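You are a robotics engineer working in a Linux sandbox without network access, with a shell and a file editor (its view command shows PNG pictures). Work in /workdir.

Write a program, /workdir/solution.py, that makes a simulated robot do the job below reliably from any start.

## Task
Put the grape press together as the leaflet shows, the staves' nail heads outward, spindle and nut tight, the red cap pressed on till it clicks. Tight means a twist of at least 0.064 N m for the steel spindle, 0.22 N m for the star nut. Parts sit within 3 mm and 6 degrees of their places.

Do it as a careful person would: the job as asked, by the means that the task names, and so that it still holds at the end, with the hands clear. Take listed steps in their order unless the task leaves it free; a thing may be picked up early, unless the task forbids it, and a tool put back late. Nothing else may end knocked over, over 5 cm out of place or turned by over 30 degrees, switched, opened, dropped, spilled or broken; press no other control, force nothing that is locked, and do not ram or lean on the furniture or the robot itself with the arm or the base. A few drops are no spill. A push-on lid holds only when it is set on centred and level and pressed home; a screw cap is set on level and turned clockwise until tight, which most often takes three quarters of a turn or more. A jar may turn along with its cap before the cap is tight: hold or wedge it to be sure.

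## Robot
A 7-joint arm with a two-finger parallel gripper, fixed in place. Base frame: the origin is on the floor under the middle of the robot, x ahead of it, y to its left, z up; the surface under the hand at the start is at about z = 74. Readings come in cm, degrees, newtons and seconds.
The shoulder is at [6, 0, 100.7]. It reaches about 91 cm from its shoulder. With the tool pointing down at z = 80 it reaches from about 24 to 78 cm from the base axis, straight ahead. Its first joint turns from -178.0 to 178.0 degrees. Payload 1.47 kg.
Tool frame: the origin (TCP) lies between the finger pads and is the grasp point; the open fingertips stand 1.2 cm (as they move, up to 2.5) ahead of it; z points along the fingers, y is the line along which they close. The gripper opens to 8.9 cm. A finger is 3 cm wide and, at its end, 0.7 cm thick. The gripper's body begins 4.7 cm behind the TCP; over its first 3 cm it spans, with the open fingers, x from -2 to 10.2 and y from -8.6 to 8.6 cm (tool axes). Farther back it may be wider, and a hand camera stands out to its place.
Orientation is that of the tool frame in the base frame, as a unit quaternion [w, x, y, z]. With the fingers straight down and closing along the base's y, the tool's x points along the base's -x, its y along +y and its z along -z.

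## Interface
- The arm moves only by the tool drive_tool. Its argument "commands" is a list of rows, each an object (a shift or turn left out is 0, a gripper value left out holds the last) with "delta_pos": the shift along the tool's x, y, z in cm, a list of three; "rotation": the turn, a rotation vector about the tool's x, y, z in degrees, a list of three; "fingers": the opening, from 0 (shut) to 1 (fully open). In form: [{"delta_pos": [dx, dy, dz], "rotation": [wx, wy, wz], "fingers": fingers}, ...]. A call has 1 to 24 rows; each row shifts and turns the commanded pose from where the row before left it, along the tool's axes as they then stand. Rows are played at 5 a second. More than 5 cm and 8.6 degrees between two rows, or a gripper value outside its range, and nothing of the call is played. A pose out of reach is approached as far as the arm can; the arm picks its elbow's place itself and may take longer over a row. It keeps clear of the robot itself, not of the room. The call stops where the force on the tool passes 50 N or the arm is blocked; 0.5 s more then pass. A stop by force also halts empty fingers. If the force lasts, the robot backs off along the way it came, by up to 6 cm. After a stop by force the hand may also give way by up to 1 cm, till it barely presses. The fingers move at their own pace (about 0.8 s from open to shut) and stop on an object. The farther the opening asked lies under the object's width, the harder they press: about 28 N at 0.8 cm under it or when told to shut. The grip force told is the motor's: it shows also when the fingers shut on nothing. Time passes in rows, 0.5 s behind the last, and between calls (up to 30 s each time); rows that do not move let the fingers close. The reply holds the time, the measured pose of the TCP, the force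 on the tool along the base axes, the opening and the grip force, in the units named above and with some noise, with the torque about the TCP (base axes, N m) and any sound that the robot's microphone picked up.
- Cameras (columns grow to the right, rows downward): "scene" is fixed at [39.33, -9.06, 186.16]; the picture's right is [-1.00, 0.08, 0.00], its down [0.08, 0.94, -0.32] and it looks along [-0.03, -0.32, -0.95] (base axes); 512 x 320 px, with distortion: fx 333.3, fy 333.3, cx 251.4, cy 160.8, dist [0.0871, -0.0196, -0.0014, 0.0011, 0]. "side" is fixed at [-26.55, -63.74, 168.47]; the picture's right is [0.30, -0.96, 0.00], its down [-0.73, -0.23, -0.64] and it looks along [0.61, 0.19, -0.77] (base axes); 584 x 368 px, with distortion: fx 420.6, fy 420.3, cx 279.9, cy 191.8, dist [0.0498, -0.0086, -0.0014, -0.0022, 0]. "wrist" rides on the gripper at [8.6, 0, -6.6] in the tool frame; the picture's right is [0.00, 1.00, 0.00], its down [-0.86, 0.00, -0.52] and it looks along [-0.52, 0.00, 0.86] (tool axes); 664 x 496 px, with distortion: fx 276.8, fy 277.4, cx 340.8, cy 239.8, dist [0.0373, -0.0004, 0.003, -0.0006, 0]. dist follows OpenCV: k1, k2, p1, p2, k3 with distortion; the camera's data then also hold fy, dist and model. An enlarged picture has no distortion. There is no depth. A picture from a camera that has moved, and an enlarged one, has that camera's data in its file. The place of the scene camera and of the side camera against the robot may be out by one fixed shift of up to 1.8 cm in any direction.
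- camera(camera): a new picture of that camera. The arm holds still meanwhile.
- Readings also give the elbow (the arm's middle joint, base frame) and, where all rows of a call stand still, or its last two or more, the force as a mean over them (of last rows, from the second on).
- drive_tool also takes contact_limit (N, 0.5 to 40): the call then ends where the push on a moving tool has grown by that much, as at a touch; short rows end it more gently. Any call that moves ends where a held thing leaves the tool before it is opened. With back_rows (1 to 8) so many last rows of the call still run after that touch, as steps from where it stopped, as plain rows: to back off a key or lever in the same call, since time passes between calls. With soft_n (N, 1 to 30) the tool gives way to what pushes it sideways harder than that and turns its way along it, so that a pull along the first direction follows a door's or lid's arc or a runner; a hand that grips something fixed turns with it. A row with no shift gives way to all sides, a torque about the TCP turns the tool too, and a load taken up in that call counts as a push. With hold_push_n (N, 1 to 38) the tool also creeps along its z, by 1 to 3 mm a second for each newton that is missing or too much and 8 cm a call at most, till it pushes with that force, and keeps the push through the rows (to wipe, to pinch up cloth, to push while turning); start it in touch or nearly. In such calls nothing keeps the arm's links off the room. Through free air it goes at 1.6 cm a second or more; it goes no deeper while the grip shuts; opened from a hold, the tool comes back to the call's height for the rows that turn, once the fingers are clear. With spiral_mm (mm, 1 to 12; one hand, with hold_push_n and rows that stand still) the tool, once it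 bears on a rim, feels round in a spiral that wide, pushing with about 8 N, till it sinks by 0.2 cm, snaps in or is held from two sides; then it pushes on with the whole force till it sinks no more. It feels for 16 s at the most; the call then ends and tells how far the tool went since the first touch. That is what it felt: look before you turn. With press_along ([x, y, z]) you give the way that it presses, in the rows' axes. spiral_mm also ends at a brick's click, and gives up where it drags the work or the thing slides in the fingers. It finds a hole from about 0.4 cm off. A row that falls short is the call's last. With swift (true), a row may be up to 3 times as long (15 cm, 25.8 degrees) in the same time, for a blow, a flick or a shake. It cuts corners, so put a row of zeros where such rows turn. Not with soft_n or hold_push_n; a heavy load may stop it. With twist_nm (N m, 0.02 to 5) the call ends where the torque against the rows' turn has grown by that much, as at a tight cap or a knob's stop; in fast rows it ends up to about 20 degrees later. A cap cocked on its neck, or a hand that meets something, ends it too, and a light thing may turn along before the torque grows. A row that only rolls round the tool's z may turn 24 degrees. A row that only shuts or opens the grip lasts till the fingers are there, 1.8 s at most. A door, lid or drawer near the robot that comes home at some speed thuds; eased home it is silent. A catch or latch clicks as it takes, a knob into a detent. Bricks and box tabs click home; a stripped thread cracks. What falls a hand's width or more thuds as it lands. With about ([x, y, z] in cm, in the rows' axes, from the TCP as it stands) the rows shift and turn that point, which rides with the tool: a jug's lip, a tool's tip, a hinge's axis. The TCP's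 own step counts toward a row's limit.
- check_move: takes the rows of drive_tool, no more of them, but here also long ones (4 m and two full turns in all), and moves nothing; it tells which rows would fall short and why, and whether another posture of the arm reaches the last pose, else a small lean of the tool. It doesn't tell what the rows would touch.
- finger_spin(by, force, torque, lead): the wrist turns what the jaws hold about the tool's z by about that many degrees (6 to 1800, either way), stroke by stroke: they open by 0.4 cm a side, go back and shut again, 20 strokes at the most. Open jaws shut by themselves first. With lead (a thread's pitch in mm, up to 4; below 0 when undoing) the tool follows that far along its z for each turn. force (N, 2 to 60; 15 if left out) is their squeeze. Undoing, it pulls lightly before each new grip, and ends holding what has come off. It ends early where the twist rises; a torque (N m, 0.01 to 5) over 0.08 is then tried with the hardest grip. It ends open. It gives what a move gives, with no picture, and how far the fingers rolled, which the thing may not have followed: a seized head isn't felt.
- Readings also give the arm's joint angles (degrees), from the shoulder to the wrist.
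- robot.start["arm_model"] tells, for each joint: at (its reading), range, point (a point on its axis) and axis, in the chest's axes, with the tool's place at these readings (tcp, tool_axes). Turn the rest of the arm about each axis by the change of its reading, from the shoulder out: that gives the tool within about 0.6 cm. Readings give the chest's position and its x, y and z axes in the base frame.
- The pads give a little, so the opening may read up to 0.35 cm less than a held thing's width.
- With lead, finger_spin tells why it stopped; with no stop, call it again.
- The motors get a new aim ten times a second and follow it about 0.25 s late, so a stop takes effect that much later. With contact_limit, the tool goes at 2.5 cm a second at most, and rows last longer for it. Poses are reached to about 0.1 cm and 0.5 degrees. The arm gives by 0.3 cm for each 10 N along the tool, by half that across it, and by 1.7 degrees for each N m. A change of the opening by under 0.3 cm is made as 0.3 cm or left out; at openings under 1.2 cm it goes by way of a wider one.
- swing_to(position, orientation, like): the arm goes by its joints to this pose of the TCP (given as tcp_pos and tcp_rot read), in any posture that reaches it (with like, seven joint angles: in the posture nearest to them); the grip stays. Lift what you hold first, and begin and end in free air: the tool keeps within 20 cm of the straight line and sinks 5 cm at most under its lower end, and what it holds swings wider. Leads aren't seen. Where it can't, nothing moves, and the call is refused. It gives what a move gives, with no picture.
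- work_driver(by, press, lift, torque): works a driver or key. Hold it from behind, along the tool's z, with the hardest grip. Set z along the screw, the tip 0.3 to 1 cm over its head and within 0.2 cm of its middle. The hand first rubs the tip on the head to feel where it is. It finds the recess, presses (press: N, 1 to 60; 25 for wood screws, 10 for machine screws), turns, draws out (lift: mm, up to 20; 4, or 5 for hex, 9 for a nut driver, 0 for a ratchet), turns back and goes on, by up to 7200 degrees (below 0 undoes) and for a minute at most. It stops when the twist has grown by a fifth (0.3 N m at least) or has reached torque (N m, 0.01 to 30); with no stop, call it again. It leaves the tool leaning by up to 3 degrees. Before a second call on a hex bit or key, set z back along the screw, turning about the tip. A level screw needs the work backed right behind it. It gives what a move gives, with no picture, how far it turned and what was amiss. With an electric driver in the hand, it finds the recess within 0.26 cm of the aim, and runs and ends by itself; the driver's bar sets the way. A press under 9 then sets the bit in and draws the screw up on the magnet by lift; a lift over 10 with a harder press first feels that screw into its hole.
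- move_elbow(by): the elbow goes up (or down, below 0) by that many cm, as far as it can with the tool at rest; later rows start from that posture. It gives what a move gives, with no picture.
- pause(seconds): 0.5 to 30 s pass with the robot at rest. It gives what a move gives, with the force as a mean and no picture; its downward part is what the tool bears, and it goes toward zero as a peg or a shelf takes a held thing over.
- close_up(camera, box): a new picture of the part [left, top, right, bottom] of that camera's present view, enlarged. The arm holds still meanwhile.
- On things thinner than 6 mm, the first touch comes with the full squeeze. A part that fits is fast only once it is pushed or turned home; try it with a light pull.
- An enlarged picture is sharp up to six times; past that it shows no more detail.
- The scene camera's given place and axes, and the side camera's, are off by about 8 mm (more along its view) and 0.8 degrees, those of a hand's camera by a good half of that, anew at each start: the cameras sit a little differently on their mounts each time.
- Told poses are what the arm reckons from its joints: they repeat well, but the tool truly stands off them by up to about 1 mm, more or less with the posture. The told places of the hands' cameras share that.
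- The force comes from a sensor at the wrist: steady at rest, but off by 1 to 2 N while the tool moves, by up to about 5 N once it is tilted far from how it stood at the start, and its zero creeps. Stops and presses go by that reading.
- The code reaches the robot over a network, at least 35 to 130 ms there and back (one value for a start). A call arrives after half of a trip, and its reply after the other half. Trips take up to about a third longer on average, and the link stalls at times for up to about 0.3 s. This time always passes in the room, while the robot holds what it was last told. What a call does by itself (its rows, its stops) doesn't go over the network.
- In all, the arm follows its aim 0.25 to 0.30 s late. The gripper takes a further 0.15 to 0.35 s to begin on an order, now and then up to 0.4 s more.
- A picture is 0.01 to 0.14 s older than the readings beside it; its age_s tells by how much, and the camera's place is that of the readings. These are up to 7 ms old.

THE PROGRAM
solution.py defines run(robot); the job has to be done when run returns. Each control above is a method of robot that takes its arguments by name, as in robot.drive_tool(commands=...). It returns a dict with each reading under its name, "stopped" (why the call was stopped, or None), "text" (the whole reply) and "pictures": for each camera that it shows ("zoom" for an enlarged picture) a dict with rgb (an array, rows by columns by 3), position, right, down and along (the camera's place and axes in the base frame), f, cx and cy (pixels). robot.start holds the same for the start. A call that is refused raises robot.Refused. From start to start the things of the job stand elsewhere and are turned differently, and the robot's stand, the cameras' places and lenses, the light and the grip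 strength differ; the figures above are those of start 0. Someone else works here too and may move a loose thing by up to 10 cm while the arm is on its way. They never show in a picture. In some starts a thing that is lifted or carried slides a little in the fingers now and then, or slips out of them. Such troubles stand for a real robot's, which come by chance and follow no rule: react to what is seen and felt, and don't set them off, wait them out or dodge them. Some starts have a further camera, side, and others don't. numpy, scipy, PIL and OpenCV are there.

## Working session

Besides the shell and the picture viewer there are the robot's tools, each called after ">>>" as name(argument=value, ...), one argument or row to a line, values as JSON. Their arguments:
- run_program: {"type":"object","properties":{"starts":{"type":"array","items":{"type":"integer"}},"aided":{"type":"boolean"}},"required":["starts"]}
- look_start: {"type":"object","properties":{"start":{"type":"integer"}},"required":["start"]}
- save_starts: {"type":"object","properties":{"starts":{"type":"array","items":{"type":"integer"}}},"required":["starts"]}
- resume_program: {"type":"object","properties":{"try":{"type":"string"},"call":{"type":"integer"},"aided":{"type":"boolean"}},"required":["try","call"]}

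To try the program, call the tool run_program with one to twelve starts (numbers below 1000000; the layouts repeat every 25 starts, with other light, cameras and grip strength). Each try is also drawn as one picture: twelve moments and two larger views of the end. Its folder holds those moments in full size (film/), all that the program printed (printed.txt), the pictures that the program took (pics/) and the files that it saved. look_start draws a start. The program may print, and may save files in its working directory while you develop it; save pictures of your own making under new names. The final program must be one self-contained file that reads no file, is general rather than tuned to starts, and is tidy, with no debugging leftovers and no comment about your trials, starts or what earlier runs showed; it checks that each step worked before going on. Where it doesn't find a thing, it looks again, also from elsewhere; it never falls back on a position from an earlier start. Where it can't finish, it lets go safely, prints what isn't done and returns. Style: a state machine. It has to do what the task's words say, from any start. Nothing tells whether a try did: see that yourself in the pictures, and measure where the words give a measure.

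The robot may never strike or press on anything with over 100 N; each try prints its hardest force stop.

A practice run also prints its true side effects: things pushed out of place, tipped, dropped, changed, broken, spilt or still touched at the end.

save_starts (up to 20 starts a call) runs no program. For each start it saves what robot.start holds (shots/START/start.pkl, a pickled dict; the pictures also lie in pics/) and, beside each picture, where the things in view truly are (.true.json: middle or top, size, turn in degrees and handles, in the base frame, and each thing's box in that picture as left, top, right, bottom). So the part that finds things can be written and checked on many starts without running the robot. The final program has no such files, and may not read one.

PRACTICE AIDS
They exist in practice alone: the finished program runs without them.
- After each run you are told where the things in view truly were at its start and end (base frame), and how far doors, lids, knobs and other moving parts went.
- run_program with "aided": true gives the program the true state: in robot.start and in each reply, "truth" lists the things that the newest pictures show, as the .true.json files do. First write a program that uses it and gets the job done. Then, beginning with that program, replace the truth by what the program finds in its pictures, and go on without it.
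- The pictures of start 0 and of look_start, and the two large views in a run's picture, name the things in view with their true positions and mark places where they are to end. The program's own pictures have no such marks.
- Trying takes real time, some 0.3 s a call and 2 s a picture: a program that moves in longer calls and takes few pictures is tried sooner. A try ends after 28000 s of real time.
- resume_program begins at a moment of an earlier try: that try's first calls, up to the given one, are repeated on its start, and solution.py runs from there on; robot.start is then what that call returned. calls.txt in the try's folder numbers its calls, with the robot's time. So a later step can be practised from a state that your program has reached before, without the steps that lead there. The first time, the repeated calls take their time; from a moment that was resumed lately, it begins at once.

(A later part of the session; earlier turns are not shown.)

View /workdir/tmp/end0.png

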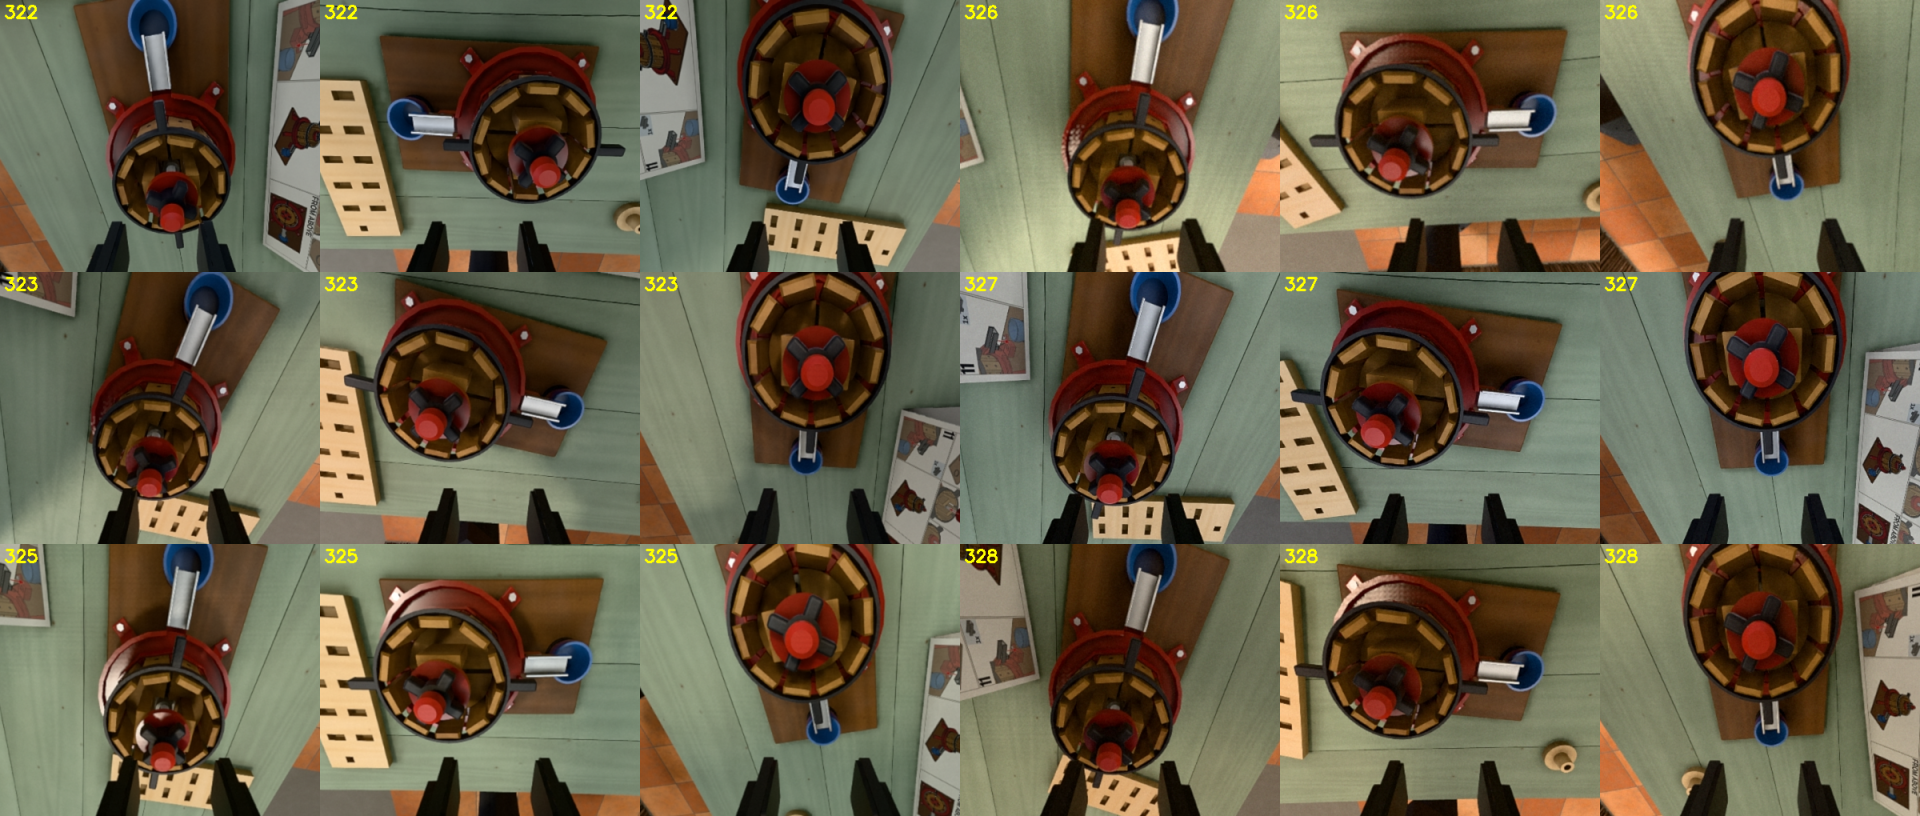

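View /workdir/tmp/end1.png

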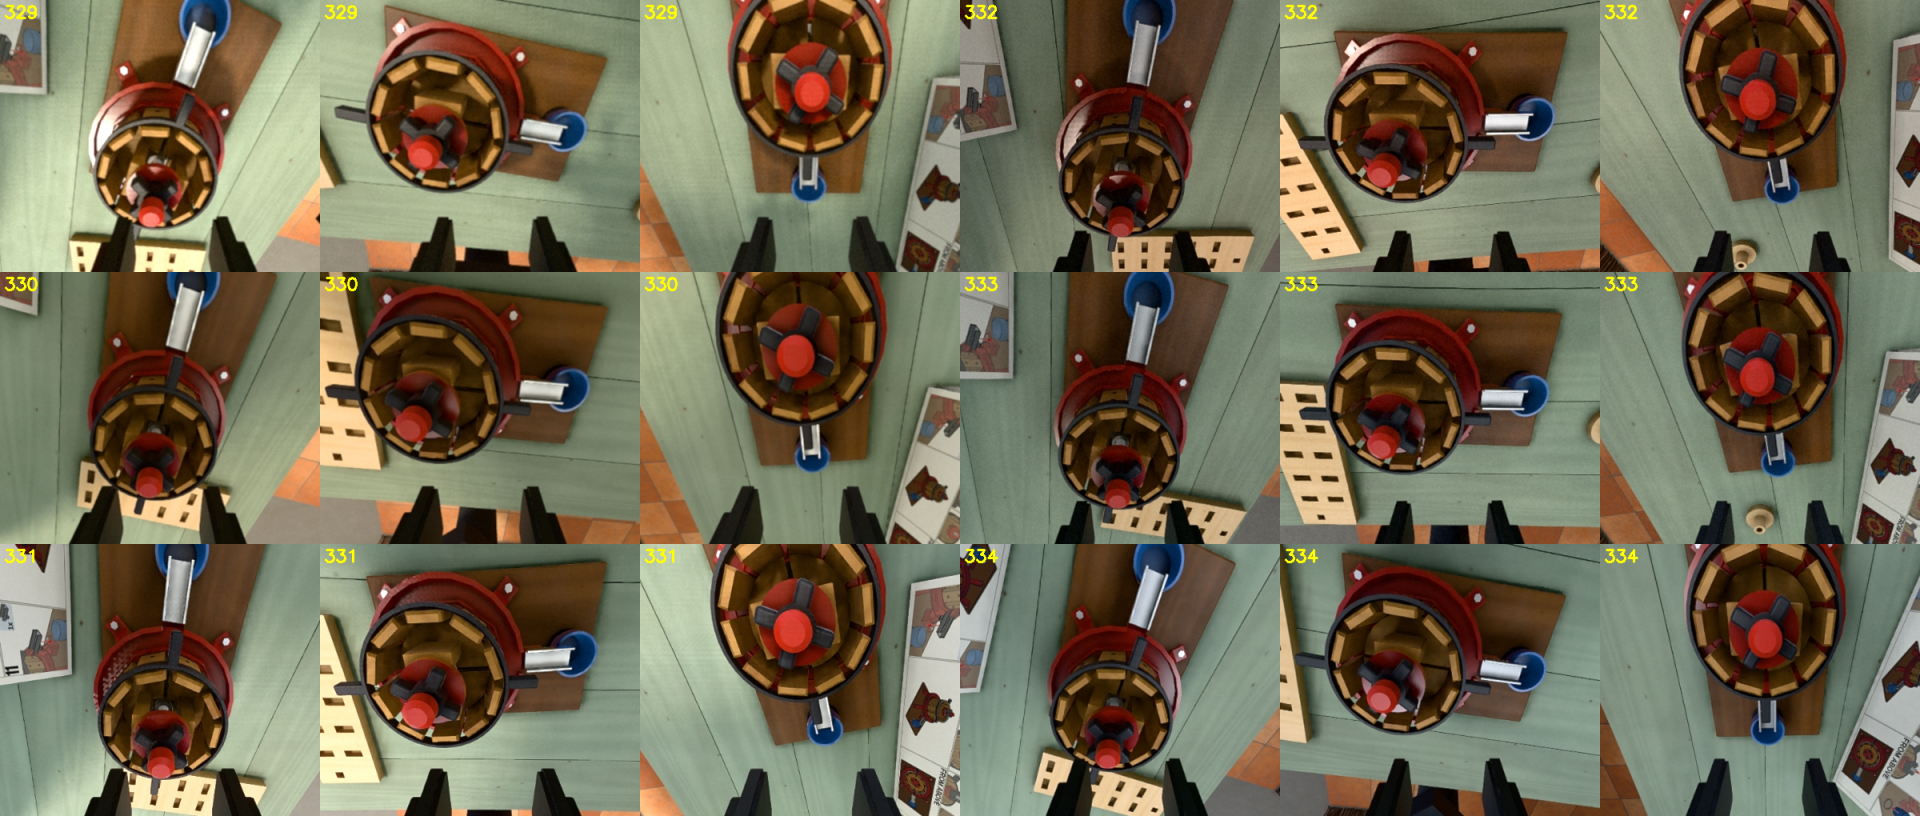

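```bash
cd /workdir && cmp solution.py final_d.py && echo same && wc -l solution.py && awk 'length>120' solution.py | wc -l && grep -nE "open\(|pickle|truth|imwrite|np\.save|np\.load|start[0-9]|TODO|debug" solution.py | head -20; python -m pyflakes solution.py 2>&1 | head; sed -n 1,80p solution.py
```

```text
same
2435 solution.py
0
python3.13: No module named pyflakes
"""Assembles the grape press, step by step as its leaflet shows.

Lengths are in cm, angles in degrees, poses are 4x4 matrices in the base frame.
"""
from itertools import islice, product, takewhile

import cv2
import numpy as np
from scipy import ndimage
from scipy.optimize import least_squares
from scipy.spatial import ConvexHull, KDTree
from scipy.spatial.transform import Rotation

TABLE = 74.0


# ---------------------------------------------------------------- poses

def pose(p=(0, 0, 0), R=np.eye(3)):
    T = np.eye(4)
    T[:3, :3], T[:3, 3] = R, p
    return T


def shift(x=0.0, y=0.0, z=0.0):
    return pose((x, y, z))


def turn(x=0.0, y=0.0, z=0.0):
    return pose(R=Rotation.from_rotvec([x, y, z], degrees=True).as_matrix())


def flat(x, y, z, yaw=0.0):
    """The pose of a thing that stands upright."""
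    return shift(x, y, z) @ turn(z=yaw)


def nudge(d):
    """A small motion from three shifts and a rotation vector."""
    return pose(d[:3], Rotation.from_rotvec(d[3:6], degrees=True).as_matrix())


def inv(T):
    return pose(-T[:3, :3].T @ T[:3, 3], T[:3, :3].T)


def apply(T, P):
    return np.asarray(P, float) @ T[:3, :3].T + T[:3, 3]


def rotvec(T):
    return Rotation.from_matrix(T[:3, :3]).as_rotvec(degrees=True)


def yaw_of(T):
    return np.degrees(np.arctan2(T[1, 0] - T[0, 1], T[0, 0] + T[1, 1]))


def tilt_of(T):
    return np.degrees(np.arccos(np.clip(T[2, 2], -1, 1)))


def wrap(a, period=360.0):
    return (a + period / 2) % period - period / 2


def unit(v):
    return v / np.maximum(np.linalg.norm(v, axis=-1, keepdims=True), 1e-12)


DOWN = turn(y=180)


# ---------------------------------------------------------------- meshes

def loft(rings, capped=True):
    """A solid through rings of points, each anticlockwise seen from the next ring's side."""
    V = np.concatenate(rings).astype(float)
    n, F = len(rings[0]), []
    for k in range(len(rings) - (1 if capped else 0)):
```

```bash
cd /workdir && ls; ls -d */ | head -30; ls -d tries/049* runs/049* 2>/dev/null | head -20
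```

```text
__pycache__
dev
dev_bak1
dev_bak10
dev_bak11
dev_bak12
dev_bak13
dev_bak2
dev_bak3
dev_bak4
dev_bak5
dev_bak6
dev_bak7
dev_bak8
dev_bak9
final_a.py
final_b.py
final_c.py
final_d.py
pics
runs
shots
solution.py
start0
tmp
__pycache__/
dev/
dev_bak1/
dev_bak10/
dev_bak11/
dev_bak12/
dev_bak13/
dev_bak2/
dev_bak3/
dev_bak4/
dev_bak5/
dev_bak6/
dev_bak7/
dev_bak8/
dev_bak9/
pics/
runs/
shots/
start0/
tmp/
runs/049_start322
runs/049_start323
runs/049_start325
runs/049_start326
runs/049_start327
runs/049_start328
runs/049_start329
runs/049_start330
runs/049_start331
runs/049_start332
runs/049_start333
runs/049_start334
```

```bash
cd /workdir && ls runs/049_start329; cat runs/049_start329/printed.txt | head -60; cat dev/seq.py; grep -n "def run" -A70 solution.py | tail -90
```

```text
calls.txt
film
film.png
pics
printed.txt
solution.py
Trouble in 'withdraw': the stave does not go in
The press is put together.
"""seq.py RUNDIR t0 t1 [every]: montage of wrist pictures between two times of a final-build run"""
import sys,glob,os,cv2,numpy as np,json
d='/workdir/runs/'+sys.argv[1]; t0,t1=float(sys.argv[2]),float(sys.argv[3]); ev=int(sys.argv[4]) if len(sys.argv)>4 else 1
calls=[l.split() for l in open(d+'/calls.txt') if 'camera' in l]
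fs=sorted(glob.glob(d+'/pics/*_wrist.png'),key=lambda f:int(os.path.basename(f).split('_')[0]))
fs=fs[len(fs)-len(calls):]
ims=[]
for c,f in list(zip(calls,fs)):
    if t0<=float(c[1])<=t1:
        im=cv2.imread(f); cv2.putText(im,f'{os.path.basename(f)[:-10]} call {c[0]} {c[1]}s',(5,30),0,1.0,(0,255,255),2); ims.append(cv2.resize(im,None,fx=.48,fy=.48,interpolation=cv2.INTER_AREA))
ims=ims[::ev][:30]
while len(ims)%6: ims.append(np.zeros_like(ims[0]))
cv2.imwrite('/workdir/tmp/m.png',np.vstack([np.hstack(ims[k:k+6]) for k in range(0,len(ims),6)]))
print(len(ims))
1735:    def run(self):
1736-        state = self.survey
1737-        while state:
1738-            try:
1739-                state = state()
1740-            except (Trouble, self.arm.robot.Refused) as trouble:
1741-                state = self.troubled(state, trouble)
1742-
1743-    # ---- getting to know the table
1744-
1745-    def survey(self):
1746-        """Finds the press and the leaflet."""
1747-        arm, world = self.arm, self.world
1748-        arm.line(shift(z=max(TABLE + 38 - arm.aim[2, 3], 0)) @ arm.aim)
1749-        arm.roll(-arm.joints[6])
1750-        arm.raise_elbow()
1751-        self.views = self.eyes.overview(self.bearing, ROUND_FAR + (ROUND_WIDE if self.setbacks else ()))
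1752-        world.outline = table_outline(self.views)
1753-        pan = None if world.outline is None else self.eyes.search(world.pan, self.views)
1754-        if pan is None:
1755-            raise Trouble("the press is not to be seen")
1756-        world.pan.put(flat(*pan[:2, 3], TABLE, yaw_of(pan)))
1757-        world.leaflet.put(find_leaflet(self.views, world.pan.pose, self.bearing))
1758-        return self.calibrate
1759-
1760-    def calibrate(self):
1761-        """Measures how the camera sits on the hand, by looking at the pan from all sides."""
1762-        arm, world = self.arm, self.world
1763-        bearing, distance = arm.chain.polar(world.pan.pose @ DOWN)[:2]
1764-        for back, height, lean, roll in ((3, 26.5, 0, 100), (5, 20, 12, 0), (3, 26.5, 0, -100)):
1765-            self.eyes.travel(arm.chain.from_polar(bearing, min(distance, 60) - back, TABLE + height, lean, 0, roll))
1766-            self.views.append(self.eyes.look())
1767-        self.align()
1768-        return self.gauge if distance < 73 else self.identify
1769-
1770-    def align(self):
1771-        measured = calibrate(self.views, self.world.pan.pose)
1772-        if measured is None:
1773-            raise Trouble("the pictures of the pan do not agree")
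1774-        self.arm.mount = measured[0]
1775-        self.world.pan.put(measured[1])
1776-        for view in self.views:
1777-            view.cam = view.tool @ self.arm.mount
1778-
1779-    def gauge(self):
1780-        """Touches the pan's floor lightly with the shut fingers, to learn how high the hand truly stands."""
1781-        arm = self.arm
1782-        bearing, distance = arm.chain.polar(self.world.pan.pose @ DOWN)[:2]
1783-        nearer = np.clip(distance - 68, 0, 2.5)
1784-        floor = arm.chain.from_polar(bearing, distance - nearer, TABLE + 7.0 + tip(0), 0, 0, -90)
1785-        arm.fingers(0)
1786-        self.eyes.travel(shift(z=3) @ floor)
1787-        touched = arm.line(shift(z=0.8) @ floor, step=0.5, contact_limit=TOUCH) or arm.line(
1788-            shift(z=-1.2) @ floor, step=0.17, contact_limit=TOUCH)
1789-        arm.line(shift(z=-0.2) @ arm.aim)
1790-        excess = arm.tool[2, 3] - floor[2, 3]
1791-        if not touched or abs(excess) > 0.8:
1792-            raise Trouble("the pan's floor is not felt where it is seen")
1793-        arm.excess += excess
1794-        arm.line(shift(z=4) @ floor, step=1.5)
1795-        arm.settle()
1796-        arm.fingers(FULL_OPENING)
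1797-        arm.line(arm.chain.from_polar(bearing, min(distance, 60) - 3, TABLE + 26.5, 0, 0, -90))
1798-        for view in self.views:
1799-            view.tool = shift(z=-excess) @ view.tool
1800-        self.align()
1801-        return self.identify
1802-
1803-    def identify(self):
1804-        """Finds the rack, the stand and the loose parts, the large ones first."""
1805-        world, eyes = self.world, self.eyes
--
2434:def run(robot):
2435-    Job(robot).run()
```

>>> run_program(
  starts=[335,336,337,338,339,340,341,342,343,344,345,346],
)

```text
start 335: the program ran to its end; ended at 1129 s after 637 calls; force stops 0; side effects: none; picture: runs/050_start335/film.png
truly, at the start (base frame, cm): press pan middle [45.0, 54.4, 78.3], turned -41.0 degrees; oak stave middle [13.8, 60.5, 79.2], turned -45.0 degrees; oak stave middle [17.3, 64.0, 79.2], turned -45.0 degrees; oak stave middle [20.8, 67.5, 79.2], turned -45.0 degrees; oak stave middle [24.4, 71.1, 79.2], turned -45.0 degrees; oak stave middle [27.9, 74.6, 79.2], turned -45.0 degrees; oak stave middle [17.3, 56.9, 79.2], turned -45.0 degrees; oak stave middle [20.8, 60.5, 79.2], turned -45.0 degrees; oak stave middle [24.4, 64.0, 79.2], turned -45.0 degrees; oak stave middle [27.9, 67.5, 79.2], turned -45.0 degrees; oak stave middle [31.5, 71.1, 79.2], turned -45.0 degrees; drain grid middle [65.1, 37.5, 75.7], turned -18.0 degrees; iron hoop middle [25.2, 42.9, 74.7], turned -41.0 degrees; pressing board middle [58.4, 25.3, 78.0], turned -176.0 degrees; pressing board middle [71.6, 14.3, 78.0], turned -140.0 degrees; thrust plate middle [40.9, 16.7, 74.5], turned -30.0 degrees
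truly, at the end (base frame, cm): press pan middle [41.9, 49.5, 78.3], turned -40.0 degrees; oak stave middle [38.6, 58.4, 85.4], turned 176.0 degrees; oak stave middle [35.1, 57.6, 85.4], turned -149.0 degrees; oak stave middle [32.9, 54.8, 85.4], turned -112.0 degrees; oak stave middle [32.6, 51.3, 85.4], turned -76.0 degrees; oak stave middle [34.4, 48.3, 85.4], turned -40.0 degrees; oak stave middle [41.9, 57.0, 85.4], turned 139.0 degrees; oak stave middle [43.8, 54.0, 85.4], turned 104.0 degrees; oak stave middle [43.5, 50.5, 85.4], turned 68.0 degrees; oak stave middle [41.3, 47.7, 85.4], turned 32.0 degrees; oak stave middle [37.8, 46.9, 85.4], turned -4.0 degrees; drain grid middle [38.2, 52.6, 82.7], turned 4.0 degrees; iron hoop middle [38.1, 52.6, 88.9], turned -40.0 degrees; pressing board middle [39.8, 54.8, 86.6], turned -40.0 degrees; pressing board middle [36.5, 50.6, 86.6], turned 140.0 degrees; thrust plate middle [38.2, 52.7, 91.1], turned -10.0 degrees
The press is put together.

start 336: the program ran to its end; ended at 1303 s after 733 calls; force stops 0; side effects: none; picture: runs/050_start336/film.png
truly, at the start (base frame, cm): press pan middle [57.5, 33.3, 78.3], turned -43.0 degrees; oak stave middle [27.0, 48.6, 79.2], turned -34.0 degrees; oak stave middle [29.8, 52.8, 79.2], turned -34.0 degrees; oak stave middle [32.6, 56.9, 79.2], turned -34.0 degrees; oak stave middle [35.3, 61.1, 79.2], turned -34.0 degrees; oak stave middle [38.1, 65.2, 79.2], turned -34.0 degrees; oak stave middle [31.1, 45.8, 79.2], turned -34.0 degrees; oak stave middle [33.9, 50.0, 79.2], turned -34.0 degrees; oak stave middle [36.7, 54.1, 79.2], turned -34.0 degrees; oak stave middle [39.5, 58.3, 79.2], turned -34.0 degrees; oak stave middle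 [42.3, 62.4, 79.2], turned -34.0 degrees; drain grid middle [75.6, 20.6, 75.7], turned -48.0 degrees; iron hoop middle [34.8, 25.2, 74.7], turned -43.0 degrees; pressing board middle [67.5, 11.2, 78.0], turned -54.0 degrees; pressing board middle [84.7, 10.0, 78.0], turned 71.0 degrees; thrust plate middle [46.7, 15.5, 74.5], turned -87.0 degrees
truly, at the end (base frame, cm): press pan middle [57.5, 33.3, 78.3], turned -43.0 degrees; oak stave middle [59.6, 37.8, 85.4], turned 101.0 degrees; oak stave middle [59.2, 34.2, 85.4], turned 65.0 degrees; oak stave middle [56.8, 31.5, 85.4], turned 29.0 degrees; oak stave middle [53.3, 30.8, 85.4], turned -7.0 degrees; oak stave middle [50.0, 32.3, 85.4], turned -43.0 degrees; oak stave middle [57.9, 40.9, 85.4], turned 137.0 degrees; oak stave middle [54.6, 42.4, 85.4], turned 174.0 degrees; oak stave middle [51.1, 41.6, 85.4], turned -151.0 degrees; oak stave middle [48.6, 39.0, 85.4], turned -114.0 degrees; oak stave middle [48.2, 35.4, 85.4], turned -78.0 degrees; drain grid middle [53.9, 36.6, 82.7], turned -30.0 degrees; iron hoop middle [54.0, 36.6, 88.9], turned -42.0 degrees; pressing board middle [55.8, 38.6, 86.6], turned -43.0 degrees; pressing board middle [52.0, 34.7, 86.6], turned 138.0 degrees; thrust plate middle [53.9, 36.7, 91.1], turned -51.0 degrees
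Trouble in 'carry': it slipped out of the fingers
Trouble in 'carry': it slipped out of the fingers
Trouble in 'carry': it slipped out of the fingers
The press is put together.

start 337: the program ran to its end; ended at 1169 s after 674 calls; force stops 0; side effects: none; picture: runs/050_start337/film.png
truly, at the start (base frame, cm): press pan middle [70.4, 0.6, 78.3], turned -89.0 degrees; oak stave middle [51.0, 28.2, 79.2], turned -89.0 degrees; oak stave middle [56.0, 28.3, 79.2], turned -89.0 degrees; oak stave middle [61.0, 28.4, 79.2], turned -89.0 degrees; oak stave middle [66.0, 28.4, 79.2], turned -89.0 degrees; oak stave middle [71.0, 28.5, 79.2], turned -89.0 degrees; oak stave middle [51.0, 23.2, 79.2], turned -89.0 degrees; oak stave middle [56.0, 23.3, 79.2], turned -89.0 degrees; oak stave middle [61.0, 23.4, 79.2], turned -89.0 degrees; oak stave middle [66.0, 23.4, 79.2], turned -89.0 degrees; oak stave middle [71.0, 23.5, 79.2], turned -89.0 degrees; drain grid middle [74.7, -30.0, 75.7], turned -94.0 degrees; iron hoop middle [47.7, 5.7, 74.7], turned -88.0 degrees; pressing board middle [61.9, -33.2, 78.0], turned 48.0 degrees; pressing board middle [63.9, -44.0, 78.0], turned -167.0 degrees; thrust plate middle [52.3, -13.9, 74.5], turned -119.0 degrees
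truly, at the end (base frame, cm): press pan middle [67.7, 0.4, 78.3], turned -89.0 degrees; oak stave middle [72.2, 8.8, 85.4], turned 128.0 degrees; oak stave middle [69.2, 10.9, 85.4], turned 163.0 degrees; oak stave middle [65.6, 10.8, 85.4], turned -161.0 degrees; oak stave middle [62.8, 8.6, 85.4], turned -124.0 degrees; oak stave middle [61.8, 5.2, 85.4], turned -89.0 degrees; oak stave middle [73.4, 5.5, 85.4], turned 91.0 degrees; oak stave middle [72.3, 2.1, 85.4], turned 56.0 degrees; oak stave middle [69.5, -0.1, 85.4], turned 20.0 degrees; oak stave middle [65.9, -0.2, 85.4], turned -17.0 degrees; oak stave middle [62.9, 1.8, 85.4], turned -53.0 degrees; drain grid middle [67.6, 5.3, 82.7], turned -59.0 degrees; iron hoop middle [67.5, 5.4, 88.9], turned -89.0 degrees; pressing board middle [70.3, 5.4, 86.6], turned -89.0 degrees; pressing board middle [64.9, 5.3, 86.6], turned 92.0 degrees; thrust plate middle [67.6, 5.3, 91.1], turned -107.0 degrees
The press is put together.

start 338: the program ran to its end; ended at 1093 s after 630 calls; force stops 0; side effects: none; picture: runs/050_start338/film.png
truly, at the start (base frame, cm): press pan middle [59.6, -12.7, 78.3], turned -102.0 degrees; oak stave middle [42.7, 17.6, 79.2], turned -89.0 degrees; oak stave middle [47.7, 17.7, 79.2], turned -89.0 degrees; oak stave middle [52.7, 17.8, 79.2], turned -89.0 degrees; oak stave middle [57.7, 17.8, 79.2], turned -89.0 degrees; oak stave middle [62.7, 17.9, 79.2], turned -89.0 degrees; oak stave middle [42.8, 12.6, 79.2], turned -89.0 degrees; oak stave middle [47.8, 12.7, 79.2], turned -89.0 degrees; oak stave middle [52.8, 12.8, 79.2], turned -89.0 degrees; oak stave middle [57.8, 12.8, 79.2], turned -89.0 degrees; oak stave middle [62.8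, 12.9, 79.2], turned -89.0 degrees; drain grid middle [69.5, -38.1, 75.7], turned 169.0 degrees; iron hoop middle [37.7, -2.1, 74.7], turned -89.0 degrees; pressing board middle [51.0, -36.5, 78.0], turned -88.0 degrees; pressing board middle [67.0, -56.1, 78.0], turned -28.0 degrees; thrust plate middle [39.5, -22.3, 74.5], turned 10.0 degrees
truly, at the end (base frame, cm): press pan middle [59.6, -12.7, 78.3], turned -102.0 degrees; oak stave middle [65.9, -5.6, 85.4], turned 114.0 degrees; oak stave middle [63.5, -2.9, 85.4], turned 150.0 degrees; oak stave middle [60.0, -2.1, 85.4], turned -174.0 degrees; oak stave middle [56.7, -3.6, 85.4], turned -138.0 degrees; oak stave middle [54.9, -6.7, 85.4], turned -102.0 degrees; oak stave middle [66.3, -9.1, 85.4], turned 78.0 degrees; oak stave middle [64.5, -12.3, 85.4], turned 42.0 degrees; oak stave middle [61.2, -13.7, 85.4], turned 6.0 degrees; oak stave middle [57.7, -12.9, 85.4], turned -30.0 degrees; oak stave middle [55.3, -10.3, 85.4], turned -66.0 degrees; drain grid middle [60.6, -7.9, 82.7], turned -174.0 degrees; iron hoop middle [60.6, -7.9, 88.9], turned 78.0 degrees; pressing board middle [63.3, -8.5, 86.6], turned -102.0 degrees; pressing board middle [58.1, -7.4, 86.6], turned 78.0 degrees; thrust plate middle [60.7, -7.9, 91.1], turned 27.0 degrees
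The press is put together.

start 339: the program ran to its end; ended at 1237 s after 698 calls; force stops 0; side effects: none; picture: runs/050_start339/film.png
truly, at the start (base frame, cm): press pan middle [54.0, 44.0, 78.3], turned -44.0 degrees; oak stave middle [16.3, 50.0, 79.2], turned -42.0 degrees; oak stave middle [19.7, 53.7, 79.2], turned -42.0 degrees; oak stave middle [23.0, 57.4, 79.2], turned -42.0 degrees; oak stave middle [26.4, 61.2, 79.2], turned -42.0 degrees; oak stave middle [29.7, 64.9, 79.2], turned -42.0 degrees; oak stave middle [20.0, 46.7, 79.2], turned -42.0 degrees; oak stave middle [23.4, 50.4, 79.2], turned -42.0 degrees; oak stave middle [26.7, 54.1, 79.2], turned -42.0 degrees; oak stave middle [30.1, 57.8, 79.2], turned -42.0 degrees; oak stave middle [33.4, 61.5, 79.2], turned -42.0 degrees; drain grid middle [74.3, 30.6, 75.7], turned -60.0 degrees; iron hoop middle [34.1, 35.1, 74.7], turned -46.0 degrees; pressing board middle [68.1, 21.9, 78.0], turned -49.0 degrees; pressing board middle [84.1, 11.9, 78.0], turned 76.0 degrees; thrust plate middle [49.1, 18.6, 74.5], turned 118.0 degrees
truly, at the end (base frame, cm): press pan middle [51.7, 41.7, 78.3], turned -43.0 degrees; oak stave middle [48.9, 50.9, 85.4], turned 173.0 degrees; oak stave middle [45.4, 50.2, 85.4], turned -151.0 degrees; oak stave middle [42.9, 47.6, 85.4], turned -115.0 degrees; oak stave middle [42.5, 44.1, 85.4], turned -79.0 degrees; oak stave middle [44.2, 40.9, 85.4], turned -43.0 degrees; oak stave middle [52.2, 49.3, 85.4], turned 137.0 degrees; oak stave middle [53.9, 46.1, 85.4], turned 100.0 degrees; oak stave middle [53.4, 42.6, 85.4], turned 64.0 degrees; oak stave middle [50.9, 40.0, 85.4], turned 28.0 degrees; oak stave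 middle [47.4, 39.4, 85.4], turned -7.0 degrees; drain grid middle [48.2, 45.2, 82.7], turned -72.0 degrees; iron hoop middle [48.2, 45.2, 88.9], turned -43.0 degrees; pressing board middle [50.1, 47.2, 86.6], turned -43.0 degrees; pressing board middle [46.3, 43.2, 86.6], turned 137.0 degrees; thrust plate middle [48.2, 45.2, 91.1], turned 135.0 degrees
The press is put together.

start 340: the program ran to its end; ended at 1345 s after 727 calls; force stops 0; side effects: none; picture: runs/050_start340/film.png
truly, at the start (base frame, cm): press pan middle [31.0, 49.7, 78.3], turned -43.0 degrees; oak stave middle [-2.4, 57.3, 79.2], turned -51.0 degrees; oak stave middle [1.4, 60.5, 79.2], turned -51.0 degrees; oak stave middle [5.3, 63.6, 79.2], turned -51.0 degrees; oak stave middle [9.2, 66.8, 79.2], turned -51.0 degrees; oak stave middle [13.0, 70.0, 79.2], turned -51.0 degrees; oak stave middle [0.7, 53.4, 79.2], turned -51.0 degrees; oak stave middle [4.6, 56.6, 79.2], turned -51.0 degrees; oak stave middle [8.5, 59.8, 79.2], turned -51.0 degrees; oak stave middle [12.3, 62.9, 79.2], turned -51.0 degrees; oak stave middle [16.2, 66.1, 79.2], turned -51.0 degrees; drain grid middle [53.0, 39.5, 75.7], turned -30.0 degrees; iron hoop middle [13.8, 38.3, 74.7], turned -42.0 degrees; pressing board middle [47.7, 4.6, 78.0], turned -162.0 degrees; pressing board middle [60.1, 29.5, 78.0], turned 60.0 degrees; thrust plate middle [29.1, 28.9, 74.5], turned -50.0 degrees
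truly, at the end (base frame, cm): press pan middle [31.0, 49.7, 78.3], turned -43.0 degrees; oak stave middle [24.7, 58.1, 85.4], turned -151.0 degrees; oak stave middle [22.2, 55.5, 85.4], turned -115.0 degrees; oak stave middle [21.8, 52.0, 85.4], turned -79.0 degrees; oak stave middle [26.7, 47.3, 85.4], turned -7.0 degrees; oak stave middle [23.5, 48.9, 85.4], turned -43.0 degrees; oak stave middle [28.2, 58.8, 85.4], turned 173.0 degrees; oak stave middle [31.4, 57.3, 85.4], turned 137.0 degrees; oak stave middle [33.2, 54.2, 85.4], turned 101.0 degrees; oak stave middle [32.7, 50.6, 85.4], turned 65.0 degrees; oak stave middle [30.2, 48.0, 85.4], turned 29.0 degrees; drain grid middle [27.4, 53.2, 82.7], turned 0.0 degrees; iron hoop middle [27.5, 53.0, 88.9], turned -43.0 degrees; pressing board middle [29.2, 55.1, 86.6], turned -43.0 degrees; pressing board middle [25.6, 51.2, 86.6], turned 137.0 degrees; thrust plate middle [27.4, 53.2, 91.1], turned -54.0 degrees
Trouble in 'carry': it slipped out of the fingers
Trouble in 'prepare': there is no way to grip the stave yet
Trouble in 'grasp': the fingers missed the cap
The press is put together.

start 341: the program ran to its end; ended at 1968 s after 1038 calls; force stops 0; side effects: none; picture: runs/050_start341/film.png
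truly, at the start (base frame, cm): press pan middle [66.0, -0.5, 78.3], turned -89.0 degrees; oak stave middle [44.7, 27.8, 79.2], turned -87.0 degrees; oak stave middle [49.7, 28.1, 79.2], turned -87.0 degrees; oak stave middle [54.7, 28.4, 79.2], turned -87.0 degrees; oak stave middle [59.7, 28.7, 79.2], turned -87.0 degrees; oak stave middle [64.6, 29.0, 79.2], turned -87.0 degrees; oak stave middle [45.0, 22.8, 79.2], turned -87.0 degrees; oak stave middle [50.0, 23.1, 79.2], turned -87.0 degrees; oak stave middle [55.0, 23.4, 79.2], turned -87.0 degrees; oak stave middle [60.0, 23.7, 79.2], turned -87.0 degrees; oak stave middle [64.9, 24.0, 79.2], turned -87.0 degrees; drain grid middle [67.3, -23.0, 75.7], turned -174.0 degrees; iron hoop middle [43.3, 6.2, 74.7], turned -86.0 degrees; pressing board middle [54.9, -30.0, 78.0], turned -73.0 degrees; pressing board middle [65.8, -39.5, 78.0], turned 8.0 degrees; thrust plate middle [48.6, -9.4, 74.5], turned -108.0 degrees
truly, at the end (base frame, cm): press pan middle [66.0, -0.5, 78.3], turned -89.0 degrees; oak stave middle [70.3, 7.6, 85.4], turned 127.0 degrees; oak stave middle [67.5, 9.6, 85.4], turned 163.0 degrees; oak stave middle [64.1, 9.7, 85.4], turned -161.0 degrees; oak stave middle [61.5, 7.6, 85.4], turned -125.0 degrees; oak stave middle [60.5, 4.3, 85.4], turned -89.0 degrees; oak stave middle [71.4, 4.4, 85.4], turned 91.0 degrees; oak stave middle [70.6, 1.1, 85.4], turned 56.0 degrees; oak stave middle [67.8, -0.8, 85.4], turned 19.0 degrees; oak stave middle [64.3, -0.8, 85.4], turned -17.0 degrees; oak stave middle [61.6, 1.1, 85.5], turned -53.0 degrees; drain grid middle [66.0, 4.4, 82.7], turned -142.0 degrees; iron hoop middle [66.3, 4.6, 86.9], turned -86.0 degrees; pressing board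 middle [55.2, -30.1, 78.0], turned -74.0 degrees; pressing board middle [46.2, 4.1, 78.0], turned -90.0 degrees; thrust plate middle [48.6, -9.4, 74.5], turned -108.0 degrees
Trouble in 'withdraw': the pressing board does not go in
Trouble in 'withdraw': the pressing board does not go in
Trouble in 'withdraw': the pressing board does not go in
Trouble in 'withdraw': the pressing board does not go in
Trouble in 'withdraw': the pressing board does not go in
Trouble in 'withdraw': the pressing board does not go in
Trouble in 'withdraw': the pressing board does not go in
Trouble in 'withdraw': the pressing board does not go in
Trouble in 'withdraw': the pressing board does not go in
Not done: pressing board, pressing board, thrust plate, star nut, cap, cup, spout

start 342: the program ran to its end; ended at 1082 s after 609 calls; force stops 0; side effects: none; picture: runs/050_start342/film.png
truly, at the start (base frame, cm): press pan middle [64.3, -8.7, 78.3], turned -83.0 degrees; oak stave middle [58.0, 23.2, 79.2], turned -93.0 degrees; oak stave middle [63.0, 22.9, 79.2], turned -93.0 degrees; oak stave middle [68.0, 22.6, 79.2], turned -93.0 degrees; oak stave middle [73.0, 22.4, 79.2], turned -93.0 degrees; oak stave middle [78.0, 22.1, 79.2], turned -93.0 degrees; oak stave middle [57.7, 18.2, 79.2], turned -93.0 degrees; oak stave middle [62.7, 17.9, 79.2], turned -93.0 degrees; oak stave middle [67.7, 17.7, 79.2], turned -93.0 degrees; oak stave middle [72.7, 17.4, 79.2], turned -93.0 degrees; oak stave middle [77.7, 17.1, 79.2], turned -93.0 degrees; drain grid middle [70.7, -35.2, 75.7], turned 44.0 degrees; iron hoop middle [41.8, 2.3, 74.7], turned -88.0 degrees; pressing board middle [54.0, -31.8, 78.0], turned 173.0 degrees; pressing board middle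 [64.5, -52.5, 78.0], turned 66.0 degrees; thrust plate middle [45.7, -21.0, 74.5], turned -44.0 degrees
truly, at the end (base frame, cm): press pan middle [64.3, -8.7, 78.3], turned -83.0 degrees; oak stave middle [68.8, -6.7, 85.4], turned 60.0 degrees; oak stave middle [66.2, -9.1, 85.4], turned 25.0 degrees; oak stave middle [62.6, -9.5, 85.4], turned -11.0 degrees; oak stave middle [59.5, -7.8, 85.4], turned -47.0 degrees; oak stave middle [58.0, -4.6, 85.4], turned -83.0 degrees; oak stave middle [69.5, -3.2, 85.4], turned 96.0 degrees; oak stave middle [68.0, 0.0, 85.4], turned 133.0 degrees; oak stave middle [64.9, 1.8, 85.4], turned 169.0 degrees; oak stave middle [61.4, 1.4, 85.4], turned -156.0 degrees; oak stave middle [58.7, -1.0, 85.4], turned -119.0 degrees; drain grid middle [63.8, -3.9, 82.7], turned 61.0 degrees; iron hoop middle [63.9, -3.8, 88.9], turned 96.0 degrees; pressing board middle [66.5, -3.6, 86.6], turned -83.0 degrees; pressing board middle [61.1, -4.2, 86.6], turned 97.0 degrees; thrust plate middle [63.8, -3.8, 91.1], turned -7.0 degrees
The press is put together.

start 343: the program ran to its end; ended at 1771 s after 791 calls; force stops 0; side effects: none; picture: runs/050_start343/film.png
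truly, at the start (base frame, cm): press pan middle [65.5, -16.0, 78.3], turned -89.0 degrees; oak stave middle [45.3, 12.1, 79.2], turned -88.0 degrees; oak stave middle [50.3, 12.2, 79.2], turned -88.0 degrees; oak stave middle [55.3, 12.4, 79.2], turned -88.0 degrees; oak stave middle [60.3, 12.6, 79.2], turned -88.0 degrees; oak stave middle [65.3, 12.7, 79.2], turned -88.0 degrees; oak stave middle [45.5, 7.1, 79.2], turned -88.0 degrees; oak stave middle [50.5, 7.2, 79.2], turned -88.0 degrees; oak stave middle [55.5, 7.4, 79.2], turned -88.0 degrees; oak stave middle [60.5, 7.6, 79.2], turned -88.0 degrees; oak stave middle [65.5, 7.7, 79.2], turned -88.0 degrees; drain grid middle [63.4, -45.8, 75.7], turned 2.0 degrees; iron hoop middle [42.8, -9.7, 74.7], turned -85.0 degrees; pressing board middle [50.6, -39.8, 78.0], turned -76.0 degrees; pressing board middle [68.4, -60.9, 78.0], turned 128.0 degrees; thrust plate middle [47.3, -26.5, 74.5], turned -32.0 degrees
truly, at the end (base frame, cm): press pan middle [65.5, -16.0, 78.3], turned -89.0 degrees; oak stave middle [70.2, -14.4, 85.4], turned 55.0 degrees; oak stave middle [67.3, -16.5, 85.4], turned 19.0 degrees; oak stave middle [63.7, -16.6, 85.4], turned -18.0 degrees; oak stave middle [60.8, -14.5, 85.4], turned -53.0 degrees; oak stave middle [59.7, -11.1, 85.4], turned -90.0 degrees; oak stave middle [71.3, -11.0, 85.4], turned 91.0 degrees; oak stave middle [70.2, -7.6, 85.4], turned 127.0 degrees; oak stave middle [67.2, -5.5, 85.4], turned 163.0 degrees; oak stave middle [63.6, -5.6, 85.4], turned -161.0 degrees; oak stave middle [60.7, -7.7, 85.4], turned -125.0 degrees; drain grid middle [65.5, -11.0, 82.7], turned 13.0 degrees; iron hoop middle [65.6, -11.1, 88.9], turned -90.0 degrees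; pressing board middle [68.3, -11.0, 86.6], turned -90.0 degrees; pressing board middle [73.5, -68.0, 78.0], turned 125.0 degrees; thrust plate middle [47.3, -26.5, 74.5], turned -32.0 degrees
Trouble in 'carry': it slipped out of the fingers
Trouble in 'drag': there is no way to get at the pressing board
Trouble in 'find': the pressing board is not to be seen
Trouble in 'drag': there is no way to get at the pressing board
Trouble in 'find': the pressing board is not to be seen
Trouble in 'drag': there is no way to get at the pressing board
Trouble in 'find': the pressing board is not to be seen
Trouble in 'drag': there is no way to get at the pressing board
Trouble in 'find': the pressing board is not to be seen
Not done: pressing board, thrust plate, star nut, cap, cup, spout

start 344: the program ran to its end; ended at 1036 s after 584 calls; force stops 0; side effects: none; picture: runs/050_start344/film.png
truly, at the start (base frame, cm): press pan middle [69.9, 0.4, 78.3], turned -104.0 degrees; oak stave middle [48.9, 28.6, 79.2], turned -94.0 degrees; oak stave middle [53.9, 28.2, 79.2], turned -94.0 degrees; oak stave middle [58.9, 27.9, 79.2], turned -94.0 degrees; oak stave middle [63.9, 27.6, 79.2], turned -94.0 degrees; oak stave middle [68.9, 27.2, 79.2], turned -94.0 degrees; oak stave middle [48.6, 23.6, 79.2], turned -94.0 degrees; oak stave middle [53.6, 23.2, 79.2], turned -94.0 degrees; oak stave middle [58.6, 22.9, 79.2], turned -94.0 degrees; oak stave middle [63.6, 22.6, 79.2], turned -94.0 degrees; oak stave middle [68.6, 22.2, 79.2], turned -94.0 degrees; drain grid middle [76.9, -25.4, 75.7], turned 22.0 degrees; iron hoop middle [48.0, 6.5, 74.7], turned -93.0 degrees; pressing board middle [61.8, -27.6, 78.0], turned -121.0 degrees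; pressing board middle [65.1, -37.8, 78.0], turned -4.0 degrees; thrust plate middle [44.1, -12.4, 74.5], turned 100.0 degrees
truly, at the end (base frame, cm): press pan middle [66.4, 0.1, 78.3], turned -105.0 degrees; oak stave middle [73.3, 3.3, 85.4], turned 75.0 degrees; oak stave middle [71.3, 0.3, 85.4], turned 39.0 degrees; oak stave middle [68.0, -0.9, 85.4], turned 3.0 degrees; oak stave middle [64.5, 0.0, 85.4], turned -33.0 degrees; oak stave middle [62.3, 2.8, 85.4], turned -69.0 degrees; oak stave middle [73.2, 6.9, 85.4], turned 111.0 degrees; oak stave middle [70.9, 9.7, 85.4], turned 147.0 degrees; oak stave middle [67.4, 10.7, 85.4], turned -177.0 degrees; oak stave middle [64.0, 9.4, 85.4], turned -141.0 degrees; oak stave middle [62.1, 6.4, 85.4], turned -105.0 degrees; drain grid middle [67.7, 4.9, 82.7], turned 41.0 degrees; iron hoop middle [67.7, 4.8, 88.9], turned -105.0 degrees; pressing board middle [70.4, 4.2, 86.6], turned -105.0 degrees; pressing board middle [65.2, 5.7, 86.6], turned 75.0 degrees; thrust plate middle [67.7, 4.9, 91.1], turned 94.0 degrees
The press is put together.

start 345: the program ran to its end; ended at 2192 s after 1193 calls; force stops 0; side effects: none; picture: runs/050_start345/film.png
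truly, at the start (base frame, cm): press pan middle [49.8, 42.0, 78.3], turned -50.0 degrees; oak stave middle [14.4, 50.6, 79.2], turned -41.0 degrees; oak stave middle [17.7, 54.4, 79.2], turned -41.0 degrees; oak stave middle [21.0, 58.2, 79.2], turned -41.0 degrees; oak stave middle [24.2, 61.9, 79.2], turned -41.0 degrees; oak stave middle [27.5, 65.7, 79.2], turned -41.0 degrees; oak stave middle [18.2, 47.3, 79.2], turned -41.0 degrees; oak stave middle [21.5, 51.1, 79.2], turned -41.0 degrees; oak stave middle [24.7, 54.9, 79.2], turned -41.0 degrees; oak stave middle [28.0, 58.7, 79.2], turned -41.0 degrees; oak stave middle [31.3, 62.5, 79.2], turned -41.0 degrees; drain grid middle [71.0, 27.5, 75.7], turned -58.0 degrees; iron hoop middle [27.6, 32.1, 74.7], turned 160.0 degrees; pressing board middle [56.6, 16.7, 78.0], turned -56.0 degrees; pressing board middle [82.1, 17.5, 78.0], turned -22.0 degrees; thrust plate middle [43.2, 18.0, 74.5], turned 155.0 degrees
truly, at the end (base frame, cm): press pan middle [49.8, 42.0, 78.3], turned -50.0 degrees; oak stave middle [48.0, 51.3, 85.4], turned 166.0 degrees; oak stave middle [44.5, 51.1, 85.4], turned -158.0 degrees; oak stave middle [41.6, 48.8, 85.4], turned -122.0 degrees; oak stave middle [40.7, 45.3, 85.4], turned -86.0 degrees; oak stave middle [43.2, 42.5, 84.3], turned -46.0 degrees; oak stave middle [51.0, 49.5, 85.4], turned 130.0 degrees; oak stave middle [52.4, 46.2, 85.4], turned 95.0 degrees; oak stave middle [51.6, 42.7, 85.4], turned 59.0 degrees; oak stave middle [48.8, 40.3, 85.4], turned 23.0 degrees; oak stave middle [45.3, 40.0, 85.4], turned -13.0 degrees; drain grid middle [46.6, 45.8, 82.7], turned -47.0 degrees; iron hoop middle [46.5, 45.7, 88.9], turned -50.0 degrees; pressing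 board middle [48.7, 47.5, 86.6], turned -49.0 degrees; pressing board middle [30.6, 33.7, 78.0], turned 57.0 degrees; thrust plate middle [43.2, 18.0, 74.5], turned 155.0 degrees
Trouble in 'lower': it slipped out of the fingers
Trouble in 'withdraw': the pressing board does not go in
Trouble in 'withdraw': the pressing board does not go in
Trouble in 'withdraw': the pressing board does not go in
Trouble in 'withdraw': the pressing board does not go in
Trouble in 'withdraw': the pressing board does not go in
Trouble in 'withdraw': the pressing board does not go in
Trouble in 'withdraw': the pressing board does not go in
Trouble in 'grasp': it slipped out of the fingers
Trouble in 'withdraw': the pressing board does not go in
Not done: pressing board, thrust plate, star nut, cap, cup, spout

start 346: the program ran to its end; ended at 1432 s after 782 calls; force stops 0; side effects: none; picture: runs/050_start346/film.png
truly, at the start (base frame, cm): press pan middle [37.4, 54.2, 78.3], turned -44.0 degrees; oak stave middle [3.8, 63.9, 79.2], turned -44.0 degrees; oak stave middle [7.3, 67.4, 79.2], turned -44.0 degrees; oak stave middle [10.8, 71.0, 79.2], turned -44.0 degrees; oak stave middle [14.3, 74.6, 79.2], turned -44.0 degrees; oak stave middle [17.8, 78.1, 79.2], turned -44.0 degrees; oak stave middle [7.4, 60.4, 79.2], turned -44.0 degrees; oak stave middle [10.9, 63.9, 79.2], turned -44.0 degrees; oak stave middle [14.4, 67.5, 79.2], turned -44.0 degrees; oak stave middle [17.9, 71.1, 79.2], turned -44.0 degrees; oak stave middle [21.4, 74.6, 79.2], turned -44.0 degrees; drain grid middle [56.0, 42.1, 75.7], turned 45.0 degrees; iron hoop middle [16.0, 47.5, 74.7], turned -38.0 degrees; pressing board middle [52.4, 12.9, 78.0], turned -117.0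 degrees; pressing board middle [67.7, 29.2, 78.0], turned 85.0 degrees; thrust plate middle [29.5, 35.3, 74.5], turned -66.0 degrees
truly, at the end (base frame, cm): press pan middle [35.7, 52.3, 78.3], turned -44.0 degrees; oak stave middle [36.2, 59.9, 85.4], turned 136.0 degrees; oak stave middle [37.9, 56.7, 85.4], turned 100.0 degrees; oak stave middle [37.3, 53.2, 85.4], turned 64.0 degrees; oak stave middle [34.9, 50.6, 85.4], turned 28.0 degrees; oak stave middle [31.4, 50.0, 85.4], turned -8.0 degrees; oak stave middle [32.9, 61.5, 85.4], turned 172.0 degrees; oak stave middle [29.4, 60.8, 85.4], turned -151.0 degrees; oak stave middle [27.0, 58.3, 85.4], turned -116.0 degrees; oak stave middle [26.5, 54.7, 85.4], turned -80.0 degrees; oak stave middle [28.1, 51.5, 85.4], turned -44.0 degrees; drain grid middle [32.2, 55.8, 82.7], turned 55.0 degrees; iron hoop middle [32.1, 55.7, 88.9], turned -44.0 degrees; pressing board middle [34.1, 57.7, 86.6], turned -44.0 degrees; pressing board middle [30.2, 53.9, 86.6], turned 136.0 degrees; thrust plate middle [32.1, 55.7, 91.1], turned -65.0 degrees
Trouble in 'carry': it slipped out of the fingers
Trouble in 'carry': it slipped out of the fingers
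Trouble in 'carry': it slipped out of the fingers
The press is put together.
```

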